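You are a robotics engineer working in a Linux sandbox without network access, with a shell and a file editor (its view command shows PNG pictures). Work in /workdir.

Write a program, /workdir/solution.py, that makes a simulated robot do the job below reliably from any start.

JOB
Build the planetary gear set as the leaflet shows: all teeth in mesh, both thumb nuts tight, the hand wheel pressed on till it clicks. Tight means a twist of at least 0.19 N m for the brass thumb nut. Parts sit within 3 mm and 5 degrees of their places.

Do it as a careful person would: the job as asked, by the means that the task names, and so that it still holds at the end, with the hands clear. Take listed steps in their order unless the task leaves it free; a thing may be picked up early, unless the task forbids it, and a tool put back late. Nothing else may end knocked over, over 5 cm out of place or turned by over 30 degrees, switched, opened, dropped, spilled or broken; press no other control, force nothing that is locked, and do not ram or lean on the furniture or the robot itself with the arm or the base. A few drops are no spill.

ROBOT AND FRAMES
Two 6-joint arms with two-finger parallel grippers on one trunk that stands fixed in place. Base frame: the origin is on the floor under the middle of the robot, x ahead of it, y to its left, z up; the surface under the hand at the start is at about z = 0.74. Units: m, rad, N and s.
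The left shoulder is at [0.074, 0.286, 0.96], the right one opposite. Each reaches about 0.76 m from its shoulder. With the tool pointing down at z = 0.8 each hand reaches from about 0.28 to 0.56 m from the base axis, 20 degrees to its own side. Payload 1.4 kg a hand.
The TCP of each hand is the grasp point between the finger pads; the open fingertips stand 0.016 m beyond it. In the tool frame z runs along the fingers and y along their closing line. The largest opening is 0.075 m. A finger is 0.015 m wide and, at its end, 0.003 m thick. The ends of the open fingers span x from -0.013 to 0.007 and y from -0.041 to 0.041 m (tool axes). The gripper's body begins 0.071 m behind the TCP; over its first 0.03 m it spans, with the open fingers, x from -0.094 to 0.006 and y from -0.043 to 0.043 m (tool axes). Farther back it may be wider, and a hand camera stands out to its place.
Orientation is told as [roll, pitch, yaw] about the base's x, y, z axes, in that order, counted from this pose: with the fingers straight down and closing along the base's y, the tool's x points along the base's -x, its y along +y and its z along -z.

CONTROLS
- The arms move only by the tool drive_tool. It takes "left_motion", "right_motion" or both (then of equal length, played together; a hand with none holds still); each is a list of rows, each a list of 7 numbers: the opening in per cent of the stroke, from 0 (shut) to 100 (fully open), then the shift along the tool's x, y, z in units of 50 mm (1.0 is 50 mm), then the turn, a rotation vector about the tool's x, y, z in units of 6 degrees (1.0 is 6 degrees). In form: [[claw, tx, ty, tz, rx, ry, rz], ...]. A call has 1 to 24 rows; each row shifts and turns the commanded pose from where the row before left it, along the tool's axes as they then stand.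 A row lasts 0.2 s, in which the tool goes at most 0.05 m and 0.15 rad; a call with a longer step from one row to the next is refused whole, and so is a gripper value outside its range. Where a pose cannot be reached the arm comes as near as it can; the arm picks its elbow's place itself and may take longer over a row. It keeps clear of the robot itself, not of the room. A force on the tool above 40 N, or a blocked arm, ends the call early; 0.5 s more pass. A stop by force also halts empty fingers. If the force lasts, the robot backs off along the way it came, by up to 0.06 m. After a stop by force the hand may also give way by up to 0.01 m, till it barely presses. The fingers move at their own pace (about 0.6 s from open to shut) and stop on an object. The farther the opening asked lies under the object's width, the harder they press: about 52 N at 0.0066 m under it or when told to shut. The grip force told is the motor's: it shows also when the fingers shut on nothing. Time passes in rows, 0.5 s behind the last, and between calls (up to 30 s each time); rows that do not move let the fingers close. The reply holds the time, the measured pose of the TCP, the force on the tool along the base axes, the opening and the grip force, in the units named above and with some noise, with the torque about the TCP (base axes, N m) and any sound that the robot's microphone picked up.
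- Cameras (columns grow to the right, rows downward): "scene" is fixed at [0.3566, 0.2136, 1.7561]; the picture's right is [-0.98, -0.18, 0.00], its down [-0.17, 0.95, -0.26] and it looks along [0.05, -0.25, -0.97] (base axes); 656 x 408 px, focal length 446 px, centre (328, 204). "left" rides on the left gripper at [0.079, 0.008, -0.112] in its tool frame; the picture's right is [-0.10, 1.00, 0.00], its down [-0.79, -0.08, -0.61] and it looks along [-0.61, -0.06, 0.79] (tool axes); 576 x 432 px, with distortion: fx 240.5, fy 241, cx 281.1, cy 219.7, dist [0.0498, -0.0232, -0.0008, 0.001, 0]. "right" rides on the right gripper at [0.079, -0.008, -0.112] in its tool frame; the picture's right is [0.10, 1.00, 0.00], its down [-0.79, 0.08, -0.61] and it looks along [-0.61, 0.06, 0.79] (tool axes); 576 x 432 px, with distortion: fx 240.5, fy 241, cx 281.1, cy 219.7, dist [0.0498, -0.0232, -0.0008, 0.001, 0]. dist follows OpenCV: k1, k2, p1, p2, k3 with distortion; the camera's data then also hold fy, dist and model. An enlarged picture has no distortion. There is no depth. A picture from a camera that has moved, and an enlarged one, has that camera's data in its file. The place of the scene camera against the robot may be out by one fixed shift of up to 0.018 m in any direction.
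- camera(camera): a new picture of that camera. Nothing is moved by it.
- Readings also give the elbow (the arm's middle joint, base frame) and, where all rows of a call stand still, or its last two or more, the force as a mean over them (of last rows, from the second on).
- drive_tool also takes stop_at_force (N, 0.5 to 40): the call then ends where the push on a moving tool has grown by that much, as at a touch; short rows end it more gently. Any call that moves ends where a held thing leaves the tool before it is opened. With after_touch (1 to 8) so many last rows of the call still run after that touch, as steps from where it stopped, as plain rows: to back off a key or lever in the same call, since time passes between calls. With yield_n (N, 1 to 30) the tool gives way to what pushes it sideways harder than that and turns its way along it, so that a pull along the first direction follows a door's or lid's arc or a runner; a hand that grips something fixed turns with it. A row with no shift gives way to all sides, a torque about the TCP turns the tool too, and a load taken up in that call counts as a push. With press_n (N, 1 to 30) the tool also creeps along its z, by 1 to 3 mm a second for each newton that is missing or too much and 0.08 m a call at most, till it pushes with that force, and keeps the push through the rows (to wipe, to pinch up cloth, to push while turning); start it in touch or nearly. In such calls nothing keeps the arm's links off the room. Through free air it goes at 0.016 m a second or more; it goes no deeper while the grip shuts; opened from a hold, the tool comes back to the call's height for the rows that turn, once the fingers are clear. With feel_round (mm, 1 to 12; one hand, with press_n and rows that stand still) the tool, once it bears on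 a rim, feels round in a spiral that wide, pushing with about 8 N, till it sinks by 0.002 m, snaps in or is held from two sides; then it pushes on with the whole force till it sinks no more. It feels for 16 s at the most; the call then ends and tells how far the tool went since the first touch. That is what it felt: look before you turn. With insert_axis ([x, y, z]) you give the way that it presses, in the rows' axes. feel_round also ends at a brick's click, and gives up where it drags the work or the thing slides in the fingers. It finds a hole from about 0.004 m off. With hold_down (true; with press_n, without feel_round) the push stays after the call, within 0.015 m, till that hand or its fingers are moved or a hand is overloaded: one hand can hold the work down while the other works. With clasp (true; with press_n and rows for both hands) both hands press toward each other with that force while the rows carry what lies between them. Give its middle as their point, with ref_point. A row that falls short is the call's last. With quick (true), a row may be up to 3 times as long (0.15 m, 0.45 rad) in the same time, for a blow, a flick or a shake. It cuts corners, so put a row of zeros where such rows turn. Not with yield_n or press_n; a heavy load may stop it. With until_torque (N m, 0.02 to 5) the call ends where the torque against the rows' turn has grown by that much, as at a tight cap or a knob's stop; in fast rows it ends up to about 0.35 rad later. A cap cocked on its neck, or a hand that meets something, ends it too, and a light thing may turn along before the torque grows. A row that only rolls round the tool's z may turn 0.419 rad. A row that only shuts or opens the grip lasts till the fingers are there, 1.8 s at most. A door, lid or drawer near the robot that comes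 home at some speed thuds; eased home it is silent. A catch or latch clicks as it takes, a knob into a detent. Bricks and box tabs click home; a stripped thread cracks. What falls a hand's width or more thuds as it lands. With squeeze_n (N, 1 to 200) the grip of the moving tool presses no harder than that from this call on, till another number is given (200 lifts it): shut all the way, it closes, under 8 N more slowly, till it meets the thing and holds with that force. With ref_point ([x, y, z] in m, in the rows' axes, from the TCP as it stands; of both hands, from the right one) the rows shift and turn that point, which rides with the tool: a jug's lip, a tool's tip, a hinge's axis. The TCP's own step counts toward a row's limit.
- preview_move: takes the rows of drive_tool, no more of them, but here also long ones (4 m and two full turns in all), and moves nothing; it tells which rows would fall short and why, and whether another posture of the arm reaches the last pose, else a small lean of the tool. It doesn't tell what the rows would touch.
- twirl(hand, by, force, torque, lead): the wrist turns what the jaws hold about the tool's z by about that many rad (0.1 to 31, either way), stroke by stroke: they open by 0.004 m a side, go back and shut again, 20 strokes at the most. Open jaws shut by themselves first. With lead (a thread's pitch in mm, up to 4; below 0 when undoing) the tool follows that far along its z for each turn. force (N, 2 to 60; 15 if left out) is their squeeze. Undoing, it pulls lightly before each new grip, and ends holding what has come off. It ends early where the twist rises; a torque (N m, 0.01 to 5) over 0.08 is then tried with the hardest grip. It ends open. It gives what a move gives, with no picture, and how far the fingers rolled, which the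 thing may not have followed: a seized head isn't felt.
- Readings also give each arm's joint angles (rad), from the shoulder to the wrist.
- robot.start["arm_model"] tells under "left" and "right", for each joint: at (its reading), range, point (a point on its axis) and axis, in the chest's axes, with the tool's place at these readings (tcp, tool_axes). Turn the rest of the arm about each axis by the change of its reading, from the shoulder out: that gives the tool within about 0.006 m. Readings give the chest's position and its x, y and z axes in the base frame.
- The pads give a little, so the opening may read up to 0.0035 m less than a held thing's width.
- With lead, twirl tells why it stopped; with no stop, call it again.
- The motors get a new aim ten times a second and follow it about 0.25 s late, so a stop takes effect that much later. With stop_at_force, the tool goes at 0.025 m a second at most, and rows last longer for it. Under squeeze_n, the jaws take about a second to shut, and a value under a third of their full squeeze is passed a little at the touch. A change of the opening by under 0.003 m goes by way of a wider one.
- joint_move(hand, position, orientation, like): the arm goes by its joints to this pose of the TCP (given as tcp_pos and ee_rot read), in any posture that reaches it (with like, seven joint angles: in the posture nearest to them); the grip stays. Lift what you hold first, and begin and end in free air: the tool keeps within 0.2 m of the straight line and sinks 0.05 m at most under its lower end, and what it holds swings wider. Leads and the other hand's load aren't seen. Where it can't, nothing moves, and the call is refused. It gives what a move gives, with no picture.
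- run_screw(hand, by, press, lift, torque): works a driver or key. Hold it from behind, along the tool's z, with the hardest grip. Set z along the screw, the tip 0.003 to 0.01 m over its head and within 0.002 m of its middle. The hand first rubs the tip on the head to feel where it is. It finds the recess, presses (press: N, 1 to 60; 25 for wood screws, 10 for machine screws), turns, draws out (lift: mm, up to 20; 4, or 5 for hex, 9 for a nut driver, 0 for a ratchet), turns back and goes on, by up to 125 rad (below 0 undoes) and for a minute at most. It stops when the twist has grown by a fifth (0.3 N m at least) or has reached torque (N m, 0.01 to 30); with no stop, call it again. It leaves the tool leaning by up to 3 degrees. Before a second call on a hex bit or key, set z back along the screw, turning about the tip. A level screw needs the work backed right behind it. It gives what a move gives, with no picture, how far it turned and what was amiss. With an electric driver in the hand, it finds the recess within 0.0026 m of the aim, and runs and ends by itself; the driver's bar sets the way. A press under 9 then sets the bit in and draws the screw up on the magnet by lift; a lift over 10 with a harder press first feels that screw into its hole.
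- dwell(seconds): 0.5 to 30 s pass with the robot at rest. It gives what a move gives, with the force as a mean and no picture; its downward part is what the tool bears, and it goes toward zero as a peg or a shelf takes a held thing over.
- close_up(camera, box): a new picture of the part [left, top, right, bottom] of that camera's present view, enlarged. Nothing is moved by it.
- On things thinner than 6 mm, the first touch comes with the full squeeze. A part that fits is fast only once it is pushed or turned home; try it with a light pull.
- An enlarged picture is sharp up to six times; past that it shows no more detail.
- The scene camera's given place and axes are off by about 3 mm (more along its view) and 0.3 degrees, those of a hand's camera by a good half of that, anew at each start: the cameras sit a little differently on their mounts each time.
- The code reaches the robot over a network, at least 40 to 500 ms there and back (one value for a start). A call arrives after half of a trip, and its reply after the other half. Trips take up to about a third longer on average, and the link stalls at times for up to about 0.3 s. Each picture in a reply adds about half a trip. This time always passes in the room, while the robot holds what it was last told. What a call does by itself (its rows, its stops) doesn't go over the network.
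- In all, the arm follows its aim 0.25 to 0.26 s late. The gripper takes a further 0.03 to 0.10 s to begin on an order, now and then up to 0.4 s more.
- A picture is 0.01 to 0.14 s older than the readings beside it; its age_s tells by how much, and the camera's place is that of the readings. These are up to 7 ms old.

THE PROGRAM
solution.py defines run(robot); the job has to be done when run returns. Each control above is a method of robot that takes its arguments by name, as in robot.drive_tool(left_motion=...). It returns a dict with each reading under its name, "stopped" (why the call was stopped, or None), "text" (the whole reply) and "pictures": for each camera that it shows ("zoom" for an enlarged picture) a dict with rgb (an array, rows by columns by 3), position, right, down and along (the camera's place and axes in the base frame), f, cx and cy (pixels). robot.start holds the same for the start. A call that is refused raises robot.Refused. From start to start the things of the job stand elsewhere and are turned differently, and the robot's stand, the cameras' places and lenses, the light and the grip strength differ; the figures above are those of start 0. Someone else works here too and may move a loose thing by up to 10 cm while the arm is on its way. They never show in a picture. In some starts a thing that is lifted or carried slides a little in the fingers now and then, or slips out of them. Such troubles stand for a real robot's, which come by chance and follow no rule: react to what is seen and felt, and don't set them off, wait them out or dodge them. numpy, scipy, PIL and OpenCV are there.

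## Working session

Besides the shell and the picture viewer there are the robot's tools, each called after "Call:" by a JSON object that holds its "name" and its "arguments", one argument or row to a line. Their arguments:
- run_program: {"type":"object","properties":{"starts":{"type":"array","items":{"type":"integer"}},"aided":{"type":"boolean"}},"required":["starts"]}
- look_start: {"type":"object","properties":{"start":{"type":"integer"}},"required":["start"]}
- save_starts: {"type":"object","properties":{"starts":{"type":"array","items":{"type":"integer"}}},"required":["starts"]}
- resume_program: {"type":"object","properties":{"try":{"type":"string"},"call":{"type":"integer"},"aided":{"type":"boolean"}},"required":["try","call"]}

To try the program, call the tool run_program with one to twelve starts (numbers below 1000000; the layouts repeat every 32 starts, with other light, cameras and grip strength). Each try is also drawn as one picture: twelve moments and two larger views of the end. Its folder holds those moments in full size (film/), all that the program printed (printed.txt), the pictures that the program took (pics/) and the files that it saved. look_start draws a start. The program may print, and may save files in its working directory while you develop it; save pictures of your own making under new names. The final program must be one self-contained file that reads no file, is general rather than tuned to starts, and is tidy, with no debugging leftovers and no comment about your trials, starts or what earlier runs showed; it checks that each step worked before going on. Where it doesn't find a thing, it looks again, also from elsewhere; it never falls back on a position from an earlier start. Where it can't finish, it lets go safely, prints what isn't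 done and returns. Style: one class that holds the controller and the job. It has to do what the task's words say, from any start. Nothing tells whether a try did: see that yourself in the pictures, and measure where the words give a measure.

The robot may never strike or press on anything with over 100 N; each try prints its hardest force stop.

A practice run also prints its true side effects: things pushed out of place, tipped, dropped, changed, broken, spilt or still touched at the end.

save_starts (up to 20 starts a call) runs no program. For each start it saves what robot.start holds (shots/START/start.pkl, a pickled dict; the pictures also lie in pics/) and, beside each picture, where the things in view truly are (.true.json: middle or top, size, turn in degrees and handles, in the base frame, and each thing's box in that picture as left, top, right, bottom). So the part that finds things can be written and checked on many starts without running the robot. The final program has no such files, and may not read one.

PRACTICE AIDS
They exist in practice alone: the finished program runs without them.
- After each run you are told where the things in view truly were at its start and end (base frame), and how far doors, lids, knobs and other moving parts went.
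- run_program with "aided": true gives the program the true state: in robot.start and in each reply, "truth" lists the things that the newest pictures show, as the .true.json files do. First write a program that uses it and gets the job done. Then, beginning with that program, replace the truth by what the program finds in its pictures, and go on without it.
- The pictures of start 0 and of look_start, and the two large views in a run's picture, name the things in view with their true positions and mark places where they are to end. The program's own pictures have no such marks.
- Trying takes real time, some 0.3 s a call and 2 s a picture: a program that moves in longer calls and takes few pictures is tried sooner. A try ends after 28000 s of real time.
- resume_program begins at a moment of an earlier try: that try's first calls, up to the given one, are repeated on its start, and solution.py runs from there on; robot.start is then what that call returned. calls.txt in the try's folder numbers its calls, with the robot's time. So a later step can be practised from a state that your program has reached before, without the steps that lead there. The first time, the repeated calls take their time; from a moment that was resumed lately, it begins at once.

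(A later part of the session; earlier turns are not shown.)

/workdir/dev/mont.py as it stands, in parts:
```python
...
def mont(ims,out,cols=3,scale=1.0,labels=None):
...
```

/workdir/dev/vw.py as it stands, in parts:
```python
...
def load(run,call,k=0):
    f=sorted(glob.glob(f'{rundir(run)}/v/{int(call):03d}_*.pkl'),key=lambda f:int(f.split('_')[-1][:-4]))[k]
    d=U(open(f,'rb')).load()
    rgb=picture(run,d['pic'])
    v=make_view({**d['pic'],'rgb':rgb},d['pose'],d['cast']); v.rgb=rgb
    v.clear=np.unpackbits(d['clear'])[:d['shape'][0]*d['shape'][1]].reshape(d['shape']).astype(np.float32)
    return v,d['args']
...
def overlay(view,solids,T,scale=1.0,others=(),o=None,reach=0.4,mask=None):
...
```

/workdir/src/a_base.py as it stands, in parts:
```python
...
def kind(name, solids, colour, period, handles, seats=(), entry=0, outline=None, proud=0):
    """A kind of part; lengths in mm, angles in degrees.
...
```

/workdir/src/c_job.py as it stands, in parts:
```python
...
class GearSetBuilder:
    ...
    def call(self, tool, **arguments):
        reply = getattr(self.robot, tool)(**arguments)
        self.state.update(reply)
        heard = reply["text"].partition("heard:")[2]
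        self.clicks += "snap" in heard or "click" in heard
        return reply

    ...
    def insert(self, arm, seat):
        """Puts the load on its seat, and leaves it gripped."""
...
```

Call:
{"name": "run_program", "arguments": {
  "starts": [0,1,2,3,4,5,7,9,10,11],
  "aided": true
}}

```text
start 0: the program ran to its end; ended at 1670 s after 1460 calls; force stops 0; side effects: none; picture: runs/020_start0/film.png
truly, at the start (base frame, m): gear plate middle [0.478, -0.077, 0.77], turned 70.0 degrees; sun gear middle [0.441, 0.101, 0.764], turned 158.0 degrees; planet gear middle [0.426, -0.295, 0.752], turned -76.0 degrees; planet gear middle [0.641, -0.191, 0.752], turned -30.0 degrees; planet gear middle [0.346, -0.325, 0.752], turned -142.0 degrees; planet gear middle [0.668, -0.292, 0.752], turned -38.0 degrees; ring gear middle [0.582, 0.19, 0.751], turned 152.0 degrees; spacer sleeve middle [0.445, 0.32, 0.754], turned 40.0 degrees; spacer sleeve middle [0.382, 0.163, 0.754], turned 104.0 degrees; gear bridge middle [0.32, -0.161, 0.744], turned -83.0 degrees; brass thumb nut middle [0.573, -0.335, 0.747], turned -37.0 degrees; brass thumb nut middle [0.627, -0.117, 0.747], turned -166.0 degrees; hand wheel middle [0.527, -0.269, 0.748], turned -8.0 degrees
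truly, at the end (base frame, m): gear plate middle [0.403, -0.042, 0.77], turned 86.0 degrees; sun gear middle [0.403, -0.042, 0.776], turned -125.0 degrees; planet gear middle [0.427, -0.069, 0.764], turned -48.0 degrees; planet gear middle [0.376, -0.065, 0.764], turned 11.0 degrees; planet gear middle [0.38, -0.015, 0.764], turned -108.0 degrees; planet gear middle [0.43, -0.019, 0.764], turned -78.0 degrees; ring gear middle [0.403, -0.042, 0.763], turned 156.0 degrees; spacer sleeve middle [0.41, 0.044, 0.766], turned -40.0 degrees; spacer sleeve middle [0.397, -0.128, 0.766], turned 85.0 degrees; gear bridge middle [0.403, -0.042, 0.784], turned -94.0 degrees; brass thumb nut middle [0.397, -0.128, 0.795], turned 37.0 degrees; brass thumb nut middle [0.409, 0.044, 0.795], turned 157.0 degrees; hand wheel middle [0.527, -0.269, 0.748], turned -8.0 degrees
fitted 11 troubles 1 MB 196 TIMES {'drive_tool': [1136.0, 3480.0, 1622.0], 'close_up': [277.0, 362.0, 0.0], 'camera': [2.0, 5.0, 0.0], 'dwell': [45.0, 213.0, 48.0]} cpu 102 wall 4164 14:05:19

start 1: the program ran to its end; ended at 730 s after 452 calls; force stops 0; side effects: none; picture: runs/020_start1/film.png
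truly, at the start (base frame, m): gear plate middle [0.414, 0.114, 0.77], turned -176.0 degrees; sun gear middle [0.274, 0.424, 0.764], turned -12.0 degrees; planet gear middle [0.367, -0.114, 0.752], turned -47.0 degrees; planet gear middle [0.294, -0.179, 0.752], turned 171.0 degrees; planet gear middle [0.516, -0.054, 0.752], turned 75.0 degrees; planet gear middle [0.59, -0.099, 0.752], turned -48.0 degrees; ring gear middle [0.557, 0.418, 0.751], turned -19.0 degrees; spacer sleeve middle [0.367, 0.266, 0.754], turned 155.0 degrees; spacer sleeve middle [0.322, 0.493, 0.754], turned -46.0 degrees; gear bridge middle [0.234, 0.132, 0.744], turned 80.0 degrees; brass thumb nut middle [0.574, 0.227, 0.747], turned -48.0 degrees; brass thumb nut middle [0.613, 0.137, 0.747], turned -167.0 degrees; hand wheel middle [0.568, 0.033, 0.748], turned -18.0 degrees
truly, at the end (base frame, m): gear plate middle [0.354, 0.054, 0.77], turned -175.0 degrees; sun gear middle [0.354, 0.054, 0.776], turned -86.0 degrees; planet gear middle [0.326, 0.076, 0.764], turned 22.0 degrees; planet gear middle [0.331, 0.026, 0.764], turned -159.0 degrees; planet gear middle [0.381, 0.031, 0.764], turned -70.0 degrees; planet gear middle [0.377, 0.081, 0.764], turned -101.0 degrees; ring gear middle [0.354, 0.053, 0.763], turned 25.0 degrees; spacer sleeve middle [0.367, 0.266, 0.754], turned 155.0 degrees; spacer sleeve middle [0.337, 0.231, 0.762], turned -93.0 degrees; gear bridge middle [0.307, 0.221, 0.744], turned 0.0 degrees; brass thumb nut middle [0.574, 0.227, 0.747], turned -48.0 degrees; brass thumb nut middle [0.613, 0.137, 0.747], turned -167.0 degrees; hand wheel middle [0.568, 0.033, 0.748], turned -18.0 degrees
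fitted 6 troubles 8 MB 197 TIMES {'drive_tool': [277.0, 815.0, 730.0], 'close_up': [173.0, 267.0, 0.0], 'camera': [2.0, 5.0, 0.0]} cpu 64 wall 1154 14:06:30

start 2: the program ran to its end; ended at 842 s after 602 calls; force stops 0; side effects: gears ring is still touched; picture: runs/020_start2/film.png
truly, at the start (base frame, m): gear plate middle [0.481, -0.011, 0.77], turned -91.0 degrees; sun gear middle [0.299, 0.122, 0.764], turned 55.0 degrees; planet gear middle [0.479, -0.212, 0.752], turned -94.0 degrees; planet gear middle [0.365, -0.252, 0.752], turned 92.0 degrees; planet gear middle [0.282, 0.045, 0.752], turned -58.0 degrees; planet gear middle [0.368, -0.178, 0.752], turned -105.0 degrees; ring gear middle [0.54, 0.241, 0.751], turned -40.0 degrees; spacer sleeve middle [0.388, 0.132, 0.754], turned 109.0 degrees; spacer sleeve middle [0.367, 0.087, 0.754], turned 91.0 degrees; gear bridge middle [0.648, 0.035, 0.744], turned -96.0 degrees; brass thumb nut middle [0.425, -0.247, 0.747], turned 98.0 degrees; brass thumb nut middle [0.349, -0.079, 0.747], turned -142.0 degrees; hand wheel middle [0.571, -0.215, 0.748], turned 73.0 degrees
truly, at the end (base frame, m): gear plate middle [0.396, -0.007, 0.77], turned -91.0 degrees; sun gear middle [0.396, -0.007, 0.776], turned 29.0 degrees; planet gear middle [0.421, -0.033, 0.764], turned -76.0 degrees; planet gear middle [0.422, 0.018, 0.764], turned -165.0 degrees; planet gear middle [0.371, 0.019, 0.764], turned -76.0 degrees; planet gear middle [0.37, -0.032, 0.764], turned -76.0 degrees; ring gear middle [0.394, -0.018, 0.822], turned -91.0 degrees; spacer sleeve middle [0.388, 0.132, 0.754], turned 109.0 degrees; spacer sleeve middle [0.457, 0.145, 0.754], turned 92.0 degrees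; gear bridge middle [0.648, 0.035, 0.744], turned -96.0 degrees; brass thumb nut middle [0.425, -0.247, 0.747], turned 98.0 degrees; brass thumb nut middle [0.436, -0.153, 0.747], turned 178.0 degrees; hand wheel middle [0.571, -0.215, 0.748], turned 73.0 degrees
fitted 5 troubles 8 MB 197 TIMES {'drive_tool': [372.0, 987.0, 842.0], 'close_up': [228.0, 317.0, 0.0], 'camera': [2.0, 4.0, 0.0]} cpu 109 wall 1428 14:05:19

start 3: the program ran to its end; ended at 935 s after 652 calls; force stops 0; side effects: gears spacer is still touched; picture: runs/020_start3/film.png
truly, at the start (base frame, m): gear plate middle [0.574, -0.03, 0.77], turned -6.0 degrees; sun gear middle [0.465, 0.11, 0.764], turned -105.0 degrees; planet gear middle [0.49, -0.219, 0.752], turned -98.0 degrees; planet gear middle [0.448, -0.287, 0.752], turned 8.0 degrees; planet gear middle [0.352, -0.331, 0.752], turned 83.0 degrees; planet gear middle [0.714, -0.291, 0.752], turned 133.0 degrees; ring gear middle [0.553, 0.234, 0.751], turned 9.0 degrees; spacer sleeve middle [0.631, 0.097, 0.754], turned 64.0 degrees; spacer sleeve middle [0.399, 0.326, 0.754], turned -34.0 degrees; gear bridge middle [0.366, -0.101, 0.744], turned -114.0 degrees; brass thumb nut middle [0.339, -0.233, 0.747], turned 81.0 degrees; brass thumb nut middle [0.462, -0.341, 0.747], turned 96.0 degrees; hand wheel middle [0.602, -0.207, 0.748], turned 166.0 degrees
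truly, at the end (base frame, m): gear plate middle [0.41, -0.122, 0.77], turned -20.0 degrees; sun gear middle [0.41, -0.122, 0.776], turned -141.0 degrees; planet gear middle [0.394, -0.089, 0.764], turned -64.0 degrees; planet gear middle [0.442, -0.106, 0.764], turned 26.0 degrees; planet gear middle [0.425, -0.154, 0.764], turned 118.0 degrees; planet gear middle [0.377, -0.137, 0.764], turned 176.0 degrees; ring gear middle [0.41, -0.121, 0.763], turned 1.0 degrees; spacer sleeve middle [0.631, 0.097, 0.754], turned 64.0 degrees; spacer sleeve middle [0.151, 0.581, 0.856], turned 41.0 degrees; gear bridge middle [0.387, 0.144, 0.744], turned -112.0 degrees; brass thumb nut middle [0.339, -0.233, 0.747], turned 81.0 degrees; brass thumb nut middle [0.462, -0.341, 0.747], turned 96.0 degrees; hand wheel middle [0.602, -0.207, 0.748], turned 166.0 degrees
fitted 6 troubles 8 MB 197 TIMES {'drive_tool': [429.0, 1244.0, 935.0], 'close_up': [221.0, 334.0, 0.0], 'camera': [2.0, 3.0, 0.0]} cpu 88 wall 1675 14:05:55

start 4: the program ran to its end; ended at 2127 s after 1562 calls; force stops 0; side effects: none; picture: runs/020_start4/film.png
truly, at the start (base frame, m): gear plate middle [0.571, -0.005, 0.77], turned 31.0 degrees; sun gear middle [0.371, 0.194, 0.764], turned 117.0 degrees; planet gear middle [0.329, -0.057, 0.752], turned -64.0 degrees; planet gear middle [0.318, -0.248, 0.752], turned 128.0 degrees; planet gear middle [0.621, -0.26, 0.752], turned 130.0 degrees; planet gear middle [0.47, -0.187, 0.752], turned 79.0 degrees; ring gear middle [0.547, 0.22, 0.751], turned -75.0 degrees; spacer sleeve middle [0.335, 0.122, 0.754], turned 129.0 degrees; spacer sleeve middle [0.348, 0.305, 0.754], turned 97.0 degrees; gear bridge middle [0.405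, -0.048, 0.744], turned 91.0 degrees; brass thumb nut middle [0.534, -0.183, 0.747], turned -154.0 degrees; brass thumb nut middle [0.363, -0.176, 0.747], turned 89.0 degrees; hand wheel middle [0.43, -0.268, 0.748], turned -55.0 degrees
truly, at the end (base frame, m): gear plate middle [0.416, 0.046, 0.77], turned 36.0 degrees; sun gear middle [0.416, 0.046, 0.776], turned 97.0 degrees; planet gear middle [0.411, 0.01, 0.764], turned -130.0 degrees; planet gear middle [0.422, 0.081, 0.764], turned 170.0 degrees; planet gear middle [0.452, 0.04, 0.764], turned 49.0 degrees; planet gear middle [0.381, 0.051, 0.764], turned -160.0 degrees; ring gear middle [0.416, 0.046, 0.763], turned -64.0 degrees; spacer sleeve middle [0.486, 0.096, 0.766], turned 103.0 degrees; gear bridge middle [0.417, 0.046, 0.784], turned 36.0 degrees; brass thumb nut middle [0.486, 0.096, 0.795], turned -155.0 degrees; brass thumb nut middle [0.347, -0.005, 0.795], turned 82.0 degrees; hand wheel middle [0.43, -0.268, 0.748], turned -55.0 degrees; gear set leaflet middle [0.83, -0.007, 0.873], turned -91.0 degrees
fitted 11 troubles 4 MB 197 TIMES {'drive_tool': [1215.0, 4366.0, 2089.0], 'close_up': [315.0, 471.0, 0.0], 'camera': [2.0, 4.0, 0.0], 'dwell': [30.0, 146.0, 37.0]} cpu 124 wall 5113 14:05:20

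start 5: the program ran to its end; ended at 877 s after 612 calls; force stops 0; side effects: gears ring is still touched; picture: runs/020_start5/film.png
truly, at the start (base frame, m): gear plate middle [0.569, -0.069, 0.77], turned 100.0 degrees; sun gear middle [0.363, 0.205, 0.764], turned 30.0 degrees; planet gear middle [0.426, -0.043, 0.752], turned -44.0 degrees; planet gear middle [0.341, -0.345, 0.752], turned -163.0 degrees; planet gear middle [0.501, -0.24, 0.752], turned 13.0 degrees; planet gear middle [0.493, -0.345, 0.752], turned 32.0 degrees; ring gear middle [0.572, 0.137, 0.751], turned -95.0 degrees; spacer sleeve middle [0.443, 0.049, 0.754], turned 168.0 degrees; spacer sleeve middle [0.396, 0.276, 0.754], turned -72.0 degrees; gear bridge middle [0.332, -0.036, 0.744], turned -71.0 degrees; brass thumb nut middle [0.344, -0.244, 0.747], turned 95.0 degrees; brass thumb nut middle [0.649, -0.33, 0.747], turned -159.0 degrees; hand wheel middle [0.411, -0.345, 0.748], turned 7.0 degrees
truly, at the end (base frame, m): gear plate middle [0.384, -0.027, 0.77], turned 105.0 degrees; sun gear middle [0.384, -0.027, 0.776], turned 46.0 degrees; planet gear middle [0.353, -0.009, 0.764], turned -30.0 degrees; planet gear middle [0.402, 0.004, 0.764], turned -152.0 degrees; planet gear middle [0.415, -0.045, 0.764], turned 30.0 degrees; planet gear middle [0.366, -0.058, 0.764], turned 89.0 degrees; ring gear middle [0.38, -0.027, 0.824], turned -75.0 degrees; spacer sleeve middle [0.421, 0.172, 0.754], turned 169.0 degrees; spacer sleeve middle [0.396, 0.276, 0.754], turned -72.0 degrees; gear bridge middle [0.482, 0.196, 0.744], turned 68.0 degrees; brass thumb nut middle [0.344, -0.244, 0.747], turned 95.0 degrees; brass thumb nut middle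 [0.649, -0.33, 0.747], turned -159.0 degrees; hand wheel middle [0.411, -0.345, 0.748], turned 7.0 degrees
fitted 5 troubles 8 MB 196 TIMES {'drive_tool': [379.0, 988.0, 877.0], 'close_up': [231.0, 325.0, 0.0], 'camera': [2.0, 4.0, 0.0]} cpu 107 wall 1430 14:05:18

start 7: the program ran to its end; ended at 786 s after 578 calls; force stops 0; side effects: gears ring is still touched; picture: runs/020_start7/film.png
truly, at the start (base frame, m): gear plate middle [0.455, 0.041, 0.77], turned -78.0 degrees; sun gear middle [0.297, 0.288, 0.764], turned -82.0 degrees; planet gear middle [0.405, -0.233, 0.752], turned 68.0 degrees; planet gear middle [0.255, -0.104, 0.752], turned -65.0 degrees; planet gear middle [0.511, -0.189, 0.752], turned 165.0 degrees; planet gear middle [0.268, -0.204, 0.752], turned 65.0 degrees; ring gear middle [0.505, 0.309, 0.751], turned 128.0 degrees; spacer sleeve middle [0.194, 0.174, 0.754], turned -119.0 degrees; spacer sleeve middle [0.217, 0.265, 0.754], turned 177.0 degrees; gear bridge middle [0.286, 0.12, 0.744], turned 110.0 degrees; brass thumb nut middle [0.45, -0.136, 0.747], turned -149.0 degrees; brass thumb nut middle [0.331, -0.124, 0.747], turned 46.0 degrees; hand wheel middle [0.58, -0.193, 0.748], turned -11.0 degrees; gear set leaflet middle [0.734, 0.022, 0.873], turned -94.0 degrees
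truly, at the end (base frame, m): gear plate middle [0.363, 0.023, 0.77], turned -80.0 degrees; sun gear middle [0.364, 0.023, 0.776], turned -110.0 degrees; planet gear middle [0.343, -0.007, 0.764], turned 116.0 degrees; planet gear middle [0.334, 0.043, 0.764], turned -64.0 degrees; planet gear middle [0.384, 0.053, 0.764], turned -64.0 degrees; planet gear middle [0.393, 0.003, 0.764], turned 85.0 degrees; ring gear middle [0.358, 0.025, 0.822], turned 59.0 degrees; gear bridge middle [0.337, 0.197, 0.744], turned -180.0 degrees; brass thumb nut middle [0.45, -0.136, 0.747], turned -149.0 degrees; brass thumb nut middle [0.331, -0.124, 0.747], turned 46.0 degrees; hand wheel middle [0.58, -0.193, 0.748], turned -11.0 degrees; gear set leaflet middle [0.734, 0.022, 0.873], turned -94.0 degrees
fitted 5 troubles 8 MB 196 TIMES {'drive_tool': [356.0, 898.0, 786.0], 'close_up': [220.0, 312.0, 0.0], 'camera': [2.0, 4.0, 0.0]} cpu 104 wall 1329 14:05:54

start 9: the program ran to its end; ended at 1928 s after 1631 calls; force stops 0; side effects: none; picture: runs/020_start9/film.png
truly, at the start (base frame, m): gear plate middle [0.609, -0.017, 0.77], turned 125.0 degrees; sun gear middle [0.341, 0.049, 0.764], turned -70.0 degrees; planet gear middle [0.218, -0.14, 0.752], turned -151.0 degrees; planet gear middle [0.363, -0.284, 0.752], turned -130.0 degrees; planet gear middle [0.436, -0.032, 0.752], turned 47.0 degrees; planet gear middle [0.364, -0.052, 0.752], turned 149.0 degrees; ring gear middle [0.661, 0.3, 0.751], turned -26.0 degrees; spacer sleeve middle [0.617, 0.17, 0.754], turned -91.0 degrees; spacer sleeve middle [0.54, 0.252, 0.754], turned 121.0 degrees; gear bridge middle [0.487, 0.104, 0.744], turned -138.0 degrees; brass thumb nut middle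 [0.36, -0.19, 0.747], turned 145.0 degrees; brass thumb nut middle [0.488, -0.162, 0.747], turned 49.0 degrees; hand wheel middle [0.575, -0.198, 0.748], turned 172.0 degrees
truly, at the end (base frame, m): gear plate middle [0.418, -0.026, 0.77], turned 118.0 degrees; sun gear middle [0.418, -0.026, 0.776], turned -122.0 degrees; planet gear middle [0.428, 0.008, 0.764], turned -107.0 degrees; planet gear middle [0.452, -0.037, 0.764], turned -167.0 degrees; planet gear middle [0.384, -0.016, 0.764], turned 135.0 degrees; planet gear middle [0.408, -0.061, 0.764], turned 135.0 degrees; ring gear middle [0.418, -0.027, 0.763], turned 128.0 degrees; spacer sleeve middle [0.377, 0.049, 0.766], turned -123.0 degrees; spacer sleeve middle [0.459, -0.102, 0.766], turned 90.0 degrees; gear bridge middle [0.418, -0.026, 0.784], turned -62.0 degrees; brass thumb nut middle [0.459, -0.102, 0.795], turned 108.0 degrees; brass thumb nut middle [0.377, 0.05, 0.795], turned 145.0 degrees; hand wheel middle [0.575, -0.198, 0.748], turned 172.0 degrees; idler block middle [0.084, -0.749, 0.75], turned -127.0 degrees; extruder cover middle [0.166, -0.781, 0.744], turned -139.0 degrees
fitted 11 troubles 2 MB 198 TIMES {'drive_tool': [1282.0, 4002.0, 1898.0], 'close_up': [320.0, 419.0, 0.0], 'camera': [2.0, 5.0, 0.0], 'dwell': [27.0, 119.0, 29.0]} cpu 131 wall 4681 14:05:56

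start 10: the program ran to its end; ended at 1040 s after 736 calls; force stops 0; side effects: gears ring is still touched; picture: runs/020_start10/film.png
truly, at the start (base frame, m): gear plate middle [0.53, 0.025, 0.77], turned -90.0 degrees; sun gear middle [0.435, 0.397, 0.764], turned 68.0 degrees; planet gear middle [0.422, -0.129, 0.752], turned 7.0 degrees; planet gear middle [0.488, -0.222, 0.752], turned -92.0 degrees; planet gear middle [0.412, -0.035, 0.752], turned 87.0 degrees; planet gear middle [0.712, -0.121, 0.752], turned 166.0 degrees; ring gear middle [0.578, 0.244, 0.751], turned 143.0 degrees; spacer sleeve middle [0.415, 0.153, 0.754], turned -21.0 degrees; spacer sleeve middle [0.416, 0.253, 0.754], turned 102.0 degrees; gear bridge middle [0.342, 0.016, 0.744], turned -99.0 degrees; brass thumb nut middle [0.555, -0.213, 0.747], turned -25.0 degrees; brass thumb nut middle [0.402, -0.196, 0.747], turned 106.0 degrees; hand wheel middle [0.68, -0.021, 0.748], turned 165.0 degrees
truly, at the end (base frame, m): gear plate middle [0.372, 0.017, 0.77], turned -90.0 degrees; sun gear middle [0.372, 0.017, 0.776], turned 0.0 degrees; planet gear middle [0.397, -0.009, 0.764], turned 15.0 degrees; planet gear middle [0.346, 0.042, 0.764], turned -45.0 degrees; planet gear middle [0.346, -0.009, 0.764], turned -15.0 degrees; planet gear middle [0.397, 0.042, 0.764], turned -75.0 degrees; ring gear middle [0.364, 0.015, 0.822], turned 129.0 degrees; spacer sleeve middle [0.415, 0.153, 0.754], turned -21.0 degrees; spacer sleeve middle [0.416, 0.253, 0.754], turned 102.0 degrees; gear bridge middle [0.341, 0.254, 0.744], turned -90.0 degrees; brass thumb nut middle [0.555, -0.213, 0.747], turned -25.0 degrees; brass thumb nut middle [0.402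, -0.196, 0.747], turned 106.0 degrees; hand wheel middle [0.68, -0.021, 0.748], turned 165.0 degrees
fitted 5 troubles 8 MB 199 TIMES {'drive_tool': [468.0, 1201.0, 1040.0], 'close_up': [266.0, 358.0, 0.0], 'camera': [2.0, 3.0, 0.0]} cpu 128 wall 1699 14:05:56

start 11: the program ran to its end; ended at 986 s after 623 calls; force stops 0; side effects: gears ring is still touched; picture: runs/020_start11/film.png
truly, at the start (base frame, m): gear plate middle [0.501, -0.076, 0.77], turned -85.0 degrees; sun gear middle [0.659, 0.045, 0.764], turned 162.0 degrees; planet gear middle [0.46, -0.253, 0.752], turned -93.0 degrees; planet gear middle [0.337, -0.345, 0.752], turned -24.0 degrees; planet gear middle [0.547, -0.256, 0.752], turned -104.0 degrees; planet gear middle [0.477, -0.349, 0.752], turned -20.0 degrees; ring gear middle [0.612, 0.217, 0.751], turned 176.0 degrees; spacer sleeve middle [0.253, 0.121, 0.754], turned 133.0 degrees; spacer sleeve middle [0.269, 0.074, 0.754], turned -81.0 degrees; gear bridge middle [0.346, -0.049, 0.744], turned -100.0 degrees; brass thumb nut middle [0.302, -0.21, 0.747], turned -165.0 degrees; brass thumb nut middle [0.622, -0.28, 0.747], turned -12.0 degrees; hand wheel middle [0.667, -0.115, 0.748], turned 21.0 degrees
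truly, at the end (base frame, m): gear plate middle [0.413, -0.017, 0.77], turned -85.0 degrees; sun gear middle [0.413, -0.017, 0.776], turned -176.0 degrees; planet gear middle [0.39, -0.044, 0.764], turned -39.0 degrees; planet gear middle [0.44, -0.039, 0.764], turned 24.0 degrees; planet gear middle [0.436, 0.011, 0.764], turned -70.0 degrees; planet gear middle [0.385, 0.006, 0.764], turned 21.0 degrees; ring gear middle [0.415, -0.024, 0.823], turned -174.0 degrees; spacer sleeve middle [0.269, 0.074, 0.754], turned -81.0 degrees; gear bridge middle [0.285, -0.081, 0.744], turned -90.0 degrees; brass thumb nut middle [0.302, -0.21, 0.747], turned -165.0 degrees; brass thumb nut middle [0.622, -0.28, 0.747], turned -12.0 degrees; hand wheel middle [0.667, -0.115, 0.748], turned 21.0 degrees
fitted 5 troubles 8 MB 196 TIMES {'drive_tool': [377.0, 1115.0, 986.0], 'close_up': [244.0, 391.0, 0.0], 'camera': [2.0, 4.0, 0.0]} cpu 121 wall 1640 14:06:32
```

```bash
cd /workdir; awk '{print $1,$4,$9}' /tmp/mem.log | sed -n '1~12p' | head -20; for s in 0 1 2 3 4 5 7 9 10 11; do echo == $s; grep -E "TROUBLE|Error|OUT OF|FINI|!!" runs/020_start$s/log.txt | cut -c1-200 | uniq -c | head -30; done
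```

```text
14:03:44 339 0.89
14:09:44 1760 1.14
14:15:44 1778 0.35
14:21:44 1740 1.00
14:27:45 1603 0.99
14:33:45 1165 0.63
14:39:45 744 0.02
14:45:45 751 0.07
14:51:45 742 0.23
14:57:45 759 0.12
15:03:46 716 0.17
15:09:46 713 0.01
15:15:46 588 0.06
15:21:46 572 0.00
15:27:46 455 0.00
15:33:46 369 0.08
15:39:47 300 0.00
15:45:47 295 0.01
== 0
      1 TROUBLE: the thumb nut is not where it was
      1    [572] !! stopped in row 20 (right hand): the torque grew by the amount asked; the commanded pose is now the measured one | ["right joints allow a turn about the tool's z of: [1.745, -2.443]", 'stop
      1    [589] !! stopped in row 10 (right hand): the torque grew by the amount asked; the commanded pose is now the measured one | ["right joints allow a turn about the tool's z of: [3.142, -1.047]", 'stop
      1    [618] !! stopped in row 6 (right hand): the torque grew by the amount asked; the commanded pose is now the measured one | ["right joints allow a turn about the tool's z of: [3.665, -0.524]", 'stopp
      1    [660] !! stopped in row 20 (right hand): the torque grew by the amount asked; the commanded pose is now the measured one | ["right joints allow a turn about the tool's z of: [1.745, -2.443]", 'stop
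      1    [677] !! stopped in row 4 (right hand): the torque grew by the amount asked; the commanded pose is now the measured one | ["right joints allow a turn about the tool's z of: [3.84, -0.175]", 'stoppe
      1    [712] !! stopped in row 19 (right hand): the torque grew by the amount asked; the commanded pose is now the measured one | ["right joints allow a turn about the tool's z of: [1.92, -2.269]", 'stopp
      1    [731] !! stopped in row 4 (right hand): the torque grew by the amount asked; the commanded pose is now the measured one | ["right joints allow a turn about the tool's z of: [3.84, -0.349]", 'stoppe
      1    [765] !! stopped in row 2 (right hand): the torque grew by the amount asked; the commanded pose is now the measured one | ["right joints allow a turn about the tool's z of: [4.014, -0.175]", 'stopp
      1    [801] !! stopped in row 3 (right hand): the torque grew by the amount asked; the commanded pose is now the measured one | ["right joints allow a turn about the tool's z of: [4.014, -0.175]", 'stopp
      1    [837] !! stopped in row 3 (right hand): the torque grew by the amount asked; the commanded pose is now the measured one | ["right joints allow a turn about the tool's z of: [4.014, -0.175]", 'stopp
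      1    [873] !! stopped in row 7 (right hand): the torque grew by the amount asked; the commanded pose is now the measured one | ["right joints allow a turn about the tool's z of: [3.491, -0.698]", 'stopp
      1    [1019] !! stopped in row 6 (left hand): the torque grew by the amount asked; the commanded pose is now the measured one | ["left joints allow a turn about the tool's z of: [3.665, -0.524]", 'stoppe
      1    [1052] !! stopped in row 6 (left hand): the torque grew by the amount asked; the commanded pose is now the measured one | ["left joints allow a turn about the tool's z of: [3.665, -0.349]", 'stoppe
      1    [1085] !! stopped in row 7 (left hand): the torque grew by the amount asked; the commanded pose is now the measured one | ["left joints allow a turn about the tool's z of: [3.491, -0.698]", 'stoppe
      1    [1115] !! stopped in row 6 (left hand): the torque grew by the amount asked; the commanded pose is now the measured one | ["left joints allow a turn about the tool's z of: [3.665, -0.524]", 'stoppe
      1    [1146] !! stopped in row 6 (left hand): the torque grew by the amount asked; the commanded pose is now the measured one | ["left joints allow a turn about the tool's z of: [3.665, -0.524]", 'stoppe
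      1    [1179] !! stopped in row 4 (left hand): the torque grew by the amount asked; the commanded pose is now the measured one | ["left joints allow a turn about the tool's z of: [3.84, -0.349]", 'stopped
      1    [1214] !! stopped in row 6 (left hand): the torque grew by the amount asked; the commanded pose is now the measured one | ["left joints allow a turn about the tool's z of: [3.665, -0.524]", 'stoppe
      1    [1245] !! stopped in row 8 (left hand): the torque grew by the amount asked; the commanded pose is now the measured one | ["left joints allow a turn about the tool's z of: [3.316, -0.873]", 'stoppe
      1    [1273] !! stopped in row 6 (left hand): the torque grew by the amount asked; the commanded pose is now the measured one | ["left joints allow a turn about the tool's z of: [3.665, -0.524]", 'stoppe
      1    [1306] !! stopped in row 3 (left hand): the torque grew by the amount asked; the commanded pose is now the measured one | ["left joints allow a turn about the tool's z of: [4.014, 0.0]", 'stopped i
      1    [1342] !! stopped in row 10 (left hand): the torque grew by the amount asked; the commanded pose is now the measured one | ["left joints allow a turn about the tool's z of: [3.142, -1.047]", 'stopp
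      1    [1371] !! stopped in row 5 (left hand): the torque grew by the amount asked; the commanded pose is now the measured one | ["left joints allow a turn about the tool's z of: [3.84, -0.349]", 'stopped
      1    [1406] !! stopped in row 5 (left hand): the torque grew by the amount asked; the commanded pose is now the measured one | ["left joints allow a turn about the tool's z of: [3.84, -0.349]", 'stopped
      1 OUT OF TIME
== 1
      1 TROUBLE: the planet gear does not go on
      5 TROUBLE: the spacer sleeve cannot be made out in the fingers
      1    [442] !! stopped in row 9 (left hand): the held thing left the tool; the commanded pose is now the measured one | ["left joints allow a turn about the tool's z of: [2.094, -2.094]", 'stopped in row
      1 TROUBLE: the left arm fell short (stopped in row 9 (left hand): the held thing left the tool; the commanded pose is now the measured one)
      1 TROUBLE: the spacer sleeve has slipped out of the fingers
== 2
      1 TROUBLE: the spacer sleeve cannot be made out in the fingers
      7 TROUBLE: the plate is not where it was
== 3
      1    [424] !! None | ["left hand out of reach, approached as far as the arm can: row 1 (row 1: the arm can't take that pose from this posture; short by 0.004 m and 0.0 rad)", "left joints allow a turn a
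      1 TROUBLE: the ring gear does not go on
      1 TROUBLE: the spacer sleeve does not go on
      6 TROUBLE: the left arm fell short (None)
== 4
      1 TROUBLE: the planet gear is not where it was
      1 TROUBLE: the planet gear does not go on
      2 TROUBLE: the spacer sleeve cannot be made out in the fingers
      1    [751] !! stopped in row 18 (right hand): the torque grew by the amount asked; the commanded pose is now the measured one | ["right joints allow a turn about the tool's z of: [2.094, -2.094]", 'stop
      1    [770] !! stopped in row 2 (right hand): the torque grew by the amount asked; the commanded pose is now the measured one | ["right joints allow a turn about the tool's z of: [4.014, -0.175]", 'stopp
      1    [806] !! stopped in row 22 (right hand): the torque grew by the amount asked; the commanded pose is now the measured one | ["right joints allow a turn about the tool's z of: [1.396, -2.793]", 'stop
      1    [820] !! stopped in row 3 (right hand): the torque grew by the amount asked; the commanded pose is now the measured one | ["right joints allow a turn about the tool's z of: [4.014, -0.175]", 'stopp
      1    [856] !! stopped in row 17 (right hand): the torque grew by the amount asked; the commanded pose is now the measured one | ["right joints allow a turn about the tool's z of: [2.094, -1.92]", 'stopp
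      1    [876] !! stopped in row 2 (right hand): the torque grew by the amount asked; the commanded pose is now the measured one | ["right joints allow a turn about the tool's z of: [4.014, -0.175]", 'stopp
      1    [912] !! stopped in row 12 (right hand): the torque grew by the amount asked; the commanded pose is now the measured one | ["right joints allow a turn about the tool's z of: [2.967, -1.222]", 'stop
      1    [938] !! stopped in row 23 (right hand): the torque grew by the amount asked; the commanded pose is now the measured one | ["right joints allow a turn about the tool's z of: [1.222, -2.793]", 'stop
      1    [951] !! stopped in row 4 (right hand): the torque grew by the amount asked; the commanded pose is now the measured one | ["right joints allow a turn about the tool's z of: [3.84, -0.175]", 'stoppe
      1    [986] !! stopped in row 13 (right hand): the torque grew by the amount asked; the commanded pose is now the measured one | ["right joints allow a turn about the tool's z of: [2.618, -1.396]", 'stop
      1    [1009] !! stopped in row 2 (right hand): the torque grew by the amount asked; the commanded pose is now the measured one | ["right joints allow a turn about the tool's z of: [4.014, -0.175]", 'stop
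      1    [1044] !! stopped in row 17 (right hand): the torque grew by the amount asked; the commanded pose is now the measured one | ["right joints allow a turn about the tool's z of: [2.269, -1.92]", 'stop
      1    [1065] !! stopped in row 2 (right hand): the torque grew by the amount asked; the commanded pose is now the measured one | ["right joints allow a turn about the tool's z of: [4.014, -0.175]", 'stop
      1    [1151] !! stopped in row 20 (left hand): the torque grew by the amount asked; the commanded pose is now the measured one | ["left joints allow a turn about the tool's z of: [1.745, -2.443]", 'stopp
      1    [1168] !! stopped in row 3 (left hand): the torque grew by the amount asked; the commanded pose is now the measured one | ["left joints allow a turn about the tool's z of: [4.014, -0.175]", 'stoppe
      1    [1204] !! stopped in row 3 (left hand): the torque grew by the amount asked; the commanded pose is now the measured one | ["left joints allow a turn about the tool's z of: [4.014, -0.175]", 'stoppe
      1    [1239] !! stopped in row 3 (left hand): the torque grew by the amount asked; the commanded pose is now the measured one | ["left joints allow a turn about the tool's z of: [3.84, -0.349]", 'stopped
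      1    [1274] !! stopped in row 4 (left hand): the torque grew by the amount asked; the commanded pose is now the measured one | ["left joints allow a turn about the tool's z of: [3.84, -0.175]", 'stopped
      1    [1310] !! stopped in row 4 (left hand): the torque grew by the amount asked; the commanded pose is now the measured one | ["left joints allow a turn about the tool's z of: [3.84, -0.175]", 'stopped
      1    [1343] !! stopped in row 4 (left hand): the torque grew by the amount asked; the commanded pose is now the measured one | ["left joints allow a turn about the tool's z of: [3.84, -0.349]", 'stopped
      1    [1378] !! stopped in row 8 (left hand): the torque grew by the amount asked; the commanded pose is now the measured one | ["left joints allow a turn about the tool's z of: [3.316, -0.873]", 'stoppe
      1    [1408] !! stopped in row 3 (left hand): the torque grew by the amount asked; the commanded pose is now the measured one | ["left joints allow a turn about the tool's z of: [4.014, -0.175]", 'stoppe
      1    [1444] !! stopped in row 17 (left hand): the torque grew by the amount asked; the commanded pose is now the measured one | ["left joints allow a turn about the tool's z of: [1.92, -2.094]", 'stoppe
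      1    [1462] !! stopped in row 3 (left hand): the torque grew by the amount asked; the commanded pose is now the measured one | ["left joints allow a turn about the tool's z of: [4.014, -0.175]", 'stoppe
      1    [1496] !! stopped in row 3 (left hand): the torque grew by the amount asked; the commanded pose is now the measured one | ["left joints allow a turn about the tool's z of: [3.84, -0.349]", 'stopped
      1    [1531] !! stopped in row 3 (left hand): the torque grew by the amount asked; the commanded pose is now the measured one | ["left joints allow a turn about the tool's z of: [4.014, -0.175]", 'stoppe
      1 OUT OF TIME
== 5
      1 TROUBLE: the spacer sleeve cannot be made out in the fingers
      1 TROUBLE: the spacer sleeve is not where it was
      6 TROUBLE: the plate is not where it was
== 7
      1 TROUBLE: the plate is not where it was
      1 TROUBLE: the ring gear is not where it was
      6 TROUBLE: the plate is not where it was
== 9
      1 TROUBLE: the sun gear is not where it was
      1 TROUBLE: the plate is not where it was
      1    [771] !! stopped in row 15 (right hand): the torque grew by the amount asked; the commanded pose is now the measured one | ["right joints allow a turn about the tool's z of: [2.269, -1.92]", 'stopp
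      1    [792] !! stopped in row 15 (right hand): the torque grew by the amount asked; the commanded pose is now the measured one | ["right joints allow a turn about the tool's z of: [2.443, -1.745]", 'stop
      1    [815] !! stopped in row 3 (right hand): the torque grew by the amount asked; the commanded pose is now the measured one | ["right joints allow a turn about the tool's z of: [4.014, -0.175]", 'stopp
      1    [849] !! stopped in row 23 (right hand): the torque grew by the amount asked; the commanded pose is now the measured one | ["right joints allow a turn about the tool's z of: [1.222, -2.793]", 'stop
      1    [861] !! stopped in row 3 (right hand): the torque grew by the amount asked; the commanded pose is now the measured one | ["right joints allow a turn about the tool's z of: [4.014, -0.175]", 'stopp
      1    [897] !! stopped in row 4 (right hand): the torque grew by the amount asked; the commanded pose is now the measured one | ["right joints allow a turn about the tool's z of: [3.84, -0.175]", 'stoppe
      1    [930] !! stopped in row 19 (right hand): the torque grew by the amount asked; the commanded pose is now the measured one | ["right joints allow a turn about the tool's z of: [1.92, -2.269]", 'stopp
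      1    [948] !! stopped in row 4 (right hand): the torque grew by the amount asked; the commanded pose is now the measured one | ["right joints allow a turn about the tool's z of: [3.665, -0.349]", 'stopp
      1    [982] !! stopped in row 4 (right hand): the torque grew by the amount asked; the commanded pose is now the measured one | ["right joints allow a turn about the tool's z of: [3.84, -0.349]", 'stoppe
      1    [1017] !! stopped in row 9 (right hand): the torque grew by the amount asked; the commanded pose is now the measured one | ["right joints allow a turn about the tool's z of: [3.316, -0.873]", 'stop
      1    [1047] !! stopped in row 3 (right hand): the torque grew by the amount asked; the commanded pose is now the measured one | ["right joints allow a turn about the tool's z of: [4.014, -0.175]", 'stop
      1    [1082] !! stopped in row 11 (right hand): the torque grew by the amount asked; the commanded pose is now the measured one | ["right joints allow a turn about the tool's z of: [2.793, -1.222]", 'sto
      1    [1109] !! stopped in row 4 (right hand): the torque grew by the amount asked; the commanded pose is now the measured one | ["right joints allow a turn about the tool's z of: [3.84, -0.349]", 'stopp
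      1    [1194] !! stopped in row 5 (left hand): the torque grew by the amount asked; the commanded pose is now the measured one | ["left joints allow a turn about the tool's z of: [3.84, -0.349]", 'stopped
      1    [1228] !! stopped in row 5 (left hand): the torque grew by the amount asked; the commanded pose is now the measured one | ["left joints allow a turn about the tool's z of: [3.84, -0.349]", 'stopped
      1    [1261] !! stopped in row 7 (left hand): the torque grew by the amount asked; the commanded pose is now the measured one | ["left joints allow a turn about the tool's z of: [3.491, -0.698]", 'stoppe
      1    [1293] !! stopped in row 6 (left hand): the torque grew by the amount asked; the commanded pose is now the measured one | ["left joints allow a turn about the tool's z of: [3.665, -0.524]", 'stoppe
      1    [1325] !! stopped in row 5 (left hand): the torque grew by the amount asked; the commanded pose is now the measured one | ["left joints allow a turn about the tool's z of: [3.84, -0.349]", 'stopped
      1    [1359] !! stopped in row 7 (left hand): the torque grew by the amount asked; the commanded pose is now the measured one | ["left joints allow a turn about the tool's z of: [3.665, -0.524]", 'stoppe
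      1    [1391] !! stopped in row 5 (left hand): the torque grew by the amount asked; the commanded pose is now the measured one | ["left joints allow a turn about the tool's z of: [3.84, -0.349]", 'stopped
      1    [1424] !! stopped in row 2 (left hand): the torque grew by the amount asked; the commanded pose is now the measured one | ["left joints allow a turn about the tool's z of: [4.014, 0.0]", 'stopped i
      1    [1460] !! stopped in row 6 (left hand): the torque grew by the amount asked; the commanded pose is now the measured one | ["left joints allow a turn about the tool's z of: [3.665, -0.524]", 'stoppe
      1    [1493] !! stopped in row 5 (left hand): the torque grew by the amount asked; the commanded pose is now the measured one | ["left joints allow a turn about the tool's z of: [3.84, -0.349]", 'stopped
      1    [1527] !! stopped in row 3 (left hand): the torque grew by the amount asked; the commanded pose is now the measured one | ["left joints allow a turn about the tool's z of: [4.014, 0.0]", 'stopped i
      1    [1562] !! stopped in row 3 (left hand): the torque grew by the amount asked; the commanded pose is now the measured one | ["left joints allow a turn about the tool's z of: [3.84, -0.175]", 'stopped
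      1    [1597] !! stopped in row 3 (left hand): the torque grew by the amount asked; the commanded pose is now the measured one | ["left joints allow a turn about the tool's z of: [4.014, 0.0]", 'stopped i
      1 OUT OF TIME
== 10
      8 TROUBLE: the plate is not where it was
== 11
      8 TROUBLE: the plate is not where it was
```

```bash
cd /workdir; for s in 2 5 7 10 11; do echo == $s; grep -n -m1 -A9 "pick ring" runs/020_start$s/log.txt | cut -c1-190; done; grep -B3 "plate is not" runs/020_start9/log.txt runs/020_start7/log.txt | head -9 | cut -c1-220
```

```text
== 2
173:[332-342] pick ring gear left tilt 0 cost 0.3 w 6.1 cpu 2.0
174-   [344] ring gear 0.91/672 d [-0.1  0.7 -0. ] r [-0.  0.  0.] at (399.9 -14.1 811.5 yaw -86.2 lean 0.7) TRUE [-6.   7.1 -0.3] tilt 1
175-   [345] plate 0.95/259 d [ 0.8 -0.1  0.8] r [0.  0.  0.5] at (401.9 -14.3 740.8 yaw 89.0 lean 0.1) TRUE [-5.9  7.3 -0.8] tilt 0
176-[346-348] settle err [ 0.1 -0.  -0.1] 0.2 lead [-0.4  3.3 -0.6] cpu 0.0
177-   [349] ring gear 0.92/683 d [-0.1  0.5 -0.3] r [-0.1 -0.1  0. ] at (401.9 -13.8 768.7 yaw -85.7 lean 0.2) TRUE [-5.9  7.7  0.6] tilt 0
178-   [350] plate 0.65/108 d [-0.4 -6.2  0.4] r [ 0.1  0.2 -0.1] at (401.5 -20.5 740.4 yaw 89.0 lean 0.2) TRUE [-5.5 13.4 -0.4] tilt 0
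179-[350-353] settle err [ 0.4 -1.   0. ] 0.3 lead [-2.1  2.4 -0.4] cpu 0.0
180-   [354] ring gear 0.92/682 d [-0.2  0.7 -0.5] r [0. 0. 0.] at (401.8 -20.5 768.1 yaw -85.6 lean 0.3) TRUE [-4.8  8.5  1.1] tilt 0
181-   [355] plate 0.28/73 d [10.8 -0.4 -1.5] r [0. 0. 8.] at (412.3 -20.9 738.5 yaw 97.0 lean 0.0) TRUE [-16.3  13.9   1.5] tilt 0
182-TROUBLE: the plate is not where it was
== 5
208:[400-410] pick ring gear left tilt 0 cost 0.4 w 6.3 cpu 1.4
209-   [412] ring gear 0.92/674 d [ 0.4 -0.8 -0. ] r [ 0.  -0.1 -0.1] at (376.6 -22.7 811.2 yaw -70.7 lean 0.7) TRUE [ 3.3 -3.3  0.1] tilt 1
210-   [413] plate 0.91/256 d [ 1.3 -2.  -0.1] r [ 0.   0.4 -0.3] at (381.1 -23.6 739.9 yaw 104.8 lean 0.4) TRUE [ 2.9 -3.6  0.1] tilt 0
211-[414-415] settle err [ 0.3 -0.4  0.6] 0.4 lead [ 2.9  2.4 -2.6] cpu 0.0
212-   [416] ring gear 0.93/669 d [ 0.4 -0.4  0.2] r [-0.  0.  0.] at (381.8 -24.6 768.6 yaw -70.6 lean 0.7) TRUE [ 2.2 -3.5 -0.3] tilt 1
213-   [417] plate 0.38/59 d [0.9 9.8 0.2] r [0.1 0.  3.2] at (382.0 -13.8 740.2 yaw 108.0 lean 0.1) TRUE [  2.  -13.2  -0.2] tilt 0
214-TROUBLE: the plate is not where it was
215-STATE 419 t 591.7 14:20:27
216-[419-424] survey (381.1 -23.6 740.0 yaw 104.8 lean 0.0) th(646,-327|1.00) ha(407,-341|0.94) th(340,-239|0.88) br(478,197|0.82) sp(393,287|0.78) sp(418,181|0.78) cpu 0.7
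217-[424-424] free_spot ring gear (380.0 400.0 740.0 yaw 10.0 lean 0.0) cpu 0.9
== 7
156:[299-310] pick ring gear left tilt 0 cost 0.1 w 7.2 cpu 2.3
157-   [312] ring gear 0.91/650 d [0.  0.5 0.5] r [-0.1  0.2  0.1] at (361.2 28.5 812.5 yaw -74.4 lean 0.8) TRUE [-1.4 -3.4 -0.2] tilt 1
158-   [313] plate 0.90/249 d [-0.4 -1.   0.5] r [-0.2  0.2  0.1] at (364.5 26.4 740.5 yaw 100.2 lean 0.2) TRUE [-1.4 -3.4 -0.5] tilt 0
159-[314-317] settle err [ 0.1  0.9 -1.1] 0.3 lead [2.8 0.3 0.7] cpu 0.0
160-   [318] ring gear 0.89/643 d [0.2 0.1 0.6] r [-0.   0.1 -0. ] at (364.7 27.2 767.9 yaw -74.9 lean 0.0) TRUE [-1.7 -4.2  0.4] tilt 0
161-   [319] plate 0.63/82 d [ 2.2 -1.6 -0.3] r [ 0.  -0.3  0.9] at (366.7 24.8 739.7 yaw 101.1 lean 0.3) TRUE [-3.7 -1.7  0.3] tilt 0
162-[319-322] settle err [ 0.6 -0.6 -0.7] 0.2 lead [0.1 1.9 1.1] cpu 0.0
163-   [323] ring gear 0.89/640 d [ 0.2  0.5 -0. ] r [-0.   0.2  0. ] at (367.6 24.5 767.0 yaw -73.9 lean 0.3) TRUE [-1.6 -3.4  0.2] tilt 0
164-   [324] plate 0.26/88 d [10.1 -1.5 -1.1] r [ 0.1 -0.1  7.3] at (376.8 23.3 738.9 yaw 108.4 lean 0.1) TRUE [-13.8  -0.3   1.1] tilt 0
165-TROUBLE: the plate is not where it was
== 10
207:[412-421] pick ring gear left tilt 0 cost 0.4 w 6.7 cpu 1.5
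208-   [423] ring gear 0.91/672 d [ 0.  -0.9  0.6] r [-0.   0.  -0.2] at (366.4 19.6 810.3 yaw -85.5 lean 0.6) TRUE [-0.5 -2.6 -1.1] tilt 1
209-   [424] plate 0.88/253 d [ 1.9 -1.2  1.5] r [0.  0.1 0.1] at (371.2 19.4 741.5 yaw 90.0 lean 0.1) TRUE [ 0.8 -2.4 -1.5] tilt 0
210-[425-428] settle err [ 0.  -0.4 -1.5] 0.5 lead [3.5 1.1 3.1] cpu 0.0
211-   [429] ring gear 0.91/674 d [ 0.2 -0.7  0.1] r [-0.1  0.1  0.1] at (371.3 18.0 767.6 yaw -85.1 lean 0.6) TRUE [-0.4 -3.  -0.4] tilt 0
212-   [430] plate 0.62/58 d [ 1.6  3.8 -0. ] r [ 0.  -0.4  1. ] at (372.8 23.2 740.0 yaw 91.0 lean 0.4) TRUE [-0.9 -6.   0. ] tilt 0
213-TROUBLE: the plate is not where it was
214-STATE 432 t 597.6 14:21:15
215-[432-437] survey (371.2 19.4 740.0 yaw 90.0 lean 0.0) th(555,-211|1.00) th(402,-194|1.00) ha(679,-19|1.00) sp(415,256|0.79) br(340,257|0.79) sp(414,155|0.78) cpu 0.9
216-[437-437] free_spot ring gear (500.0 200.0 740.0 yaw -20.0 lean 0.0) cpu 0.9
== 11
165:[303-314] pick ring gear left tilt 0 cost 0.5 w 6.1 cpu 1.2
166-   [316] ring gear 0.92/660 d [ 0.3 -0.1 -0.1] r [-0.  0.  0.] at (407.0 -13.1 811.4 yaw -79.7 lean 0.9) TRUE [ 3.9  2.2 -0.2] tilt 1
167-   [317] plate 0.92/249 d [ 1.5 -3.4  1.5] r [ 0.3  0.2 -0.1] at (408.6 -18.6 741.5 yaw 95.2 lean 0.4) TRUE [ 4.2  1.5 -1.5] tilt 0
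168-[318-320] settle err [-0.  -0.4 -0.1] 0.4 lead [-2.2 -0.2 -2.2] cpu 0.0
169-   [321] ring gear 0.92/662 d [ 0.2 -0.1  0.1] r [-0.1  0.   0.1] at (408.7 -19.1 769.3 yaw -79.7 lean 0.8) TRUE [5.2 3.  1. ] tilt 1
170-   [322] plate 0.95/136 d [-0.8 -1.2  0. ] r [-0.1  0.  -0.1] at (407.9 -19.8 740.0 yaw 95.1 lean 0.1) TRUE [ 5.2  2.8 -0. ] tilt 0
171-[322-325] settle err [-0.5 -0.1 -0.9] 0.7 lead [-1.8 -0.4  1.1] cpu 0.0
172-   [326] ring gear 0.91/650 d [ 0.2 -0.3  0. ] r [-0.   0.1  0. ] at (407.2 -19.7 766.8 yaw -79.3 lean 0.2) TRUE [4.7 3.7 0.5] tilt 0
173-   [327] plate 0.50/106 d [ 0.9 13.   0.3] r [ 0.1 -0.   2.1] at (408.7 -6.8 740.3 yaw 97.2 lean 0.1) TRUE [  4.2 -10.2  -0.3] tilt 0
174-[327-330] settle err [-0.7 -0.7 -0.4] 0.3 lead [0.9 3.7 3.4] cpu 0.0
runs/020_start9/log.txt-[446-449] settle err [-3.7  3.8 -2.8] 4.2 lead [ 13.2 -13.4  10.6] cpu 0.0
runs/020_start9/log.txt-   [450] ring gear 0.93/657 d [ 0.4 -0.   0.5] r [0.1 0.1 0.3] at (416.1 -29.1 764.6 yaw -53.6 lean 4.3) TRUE [ 3.4 -5.4 -0.3] tilt 5
runs/020_start9/log.txt-   [451] plate 0.39/105 d [16.9 -9.4 -1.8] r [ 0.1 -0.4  8.1] at (438.2 -44.2 738.2 yaw 128.9 lean 0.4) TRUE [-23.4  18.3   1.8] tilt 0
runs/020_start9/log.txt:TROUBLE: the plate is not where it was
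--
runs/020_start7/log.txt-[319-322] settle err [ 0.6 -0.6 -0.7] 0.2 lead [0.1 1.9 1.1] cpu 0.0
runs/020_start7/log.txt-   [323] ring gear 0.89/640 d [ 0.2  0.5 -0. ] r [-0.   0.2  0. ] at (367.6 24.5 767.0 yaw -73.9 lean 0.3) TRUE [-1.6 -3.4  0.2] tilt 0
runs/020_start7/log.txt-   [324] plate 0.26/88 d [10.1 -1.5 -1.1] r [ 0.1 -0.1  7.3] at (376.8 23.3 738.9 yaw 108.4 lean 0.1) TRUE [-13.8  -0.3   1.1] tilt 0
runs/020_start7/log.txt:TROUBLE: the plate is not where it was
```

```bash
cd /workdir; cat > dev/show.py <<'E'
"""show.py COLS SCALE run:start/call[.k] ..."""
import sys; sys.path.insert(0,'/workdir/dev')
from vw import *
cols,scale=int(sys.argv[1]),float(sys.argv[2]); ims=[]; labs=[]
for a in sys.argv[3:]:
    run,_,c=a.partition('/'); c,_,k=c.partition('.'); v,(thing,sigma,reach,angles,others,r)=load(run,c,int(k or 0))
    ims.append(overlay(v,r.kind.solids,r.pose,scale,others)); labs.append(f'{a} {r.share:.2f}/{r.count}')
mont(ims,'/workdir/pics/m.png',cols,1.0,labs)
E
python3 dev/show.py 3 1.0 20:2/345 20:2/350 20:5/417 20:7/319 20:10/430 20:11/322
```

```text
(no output)
```

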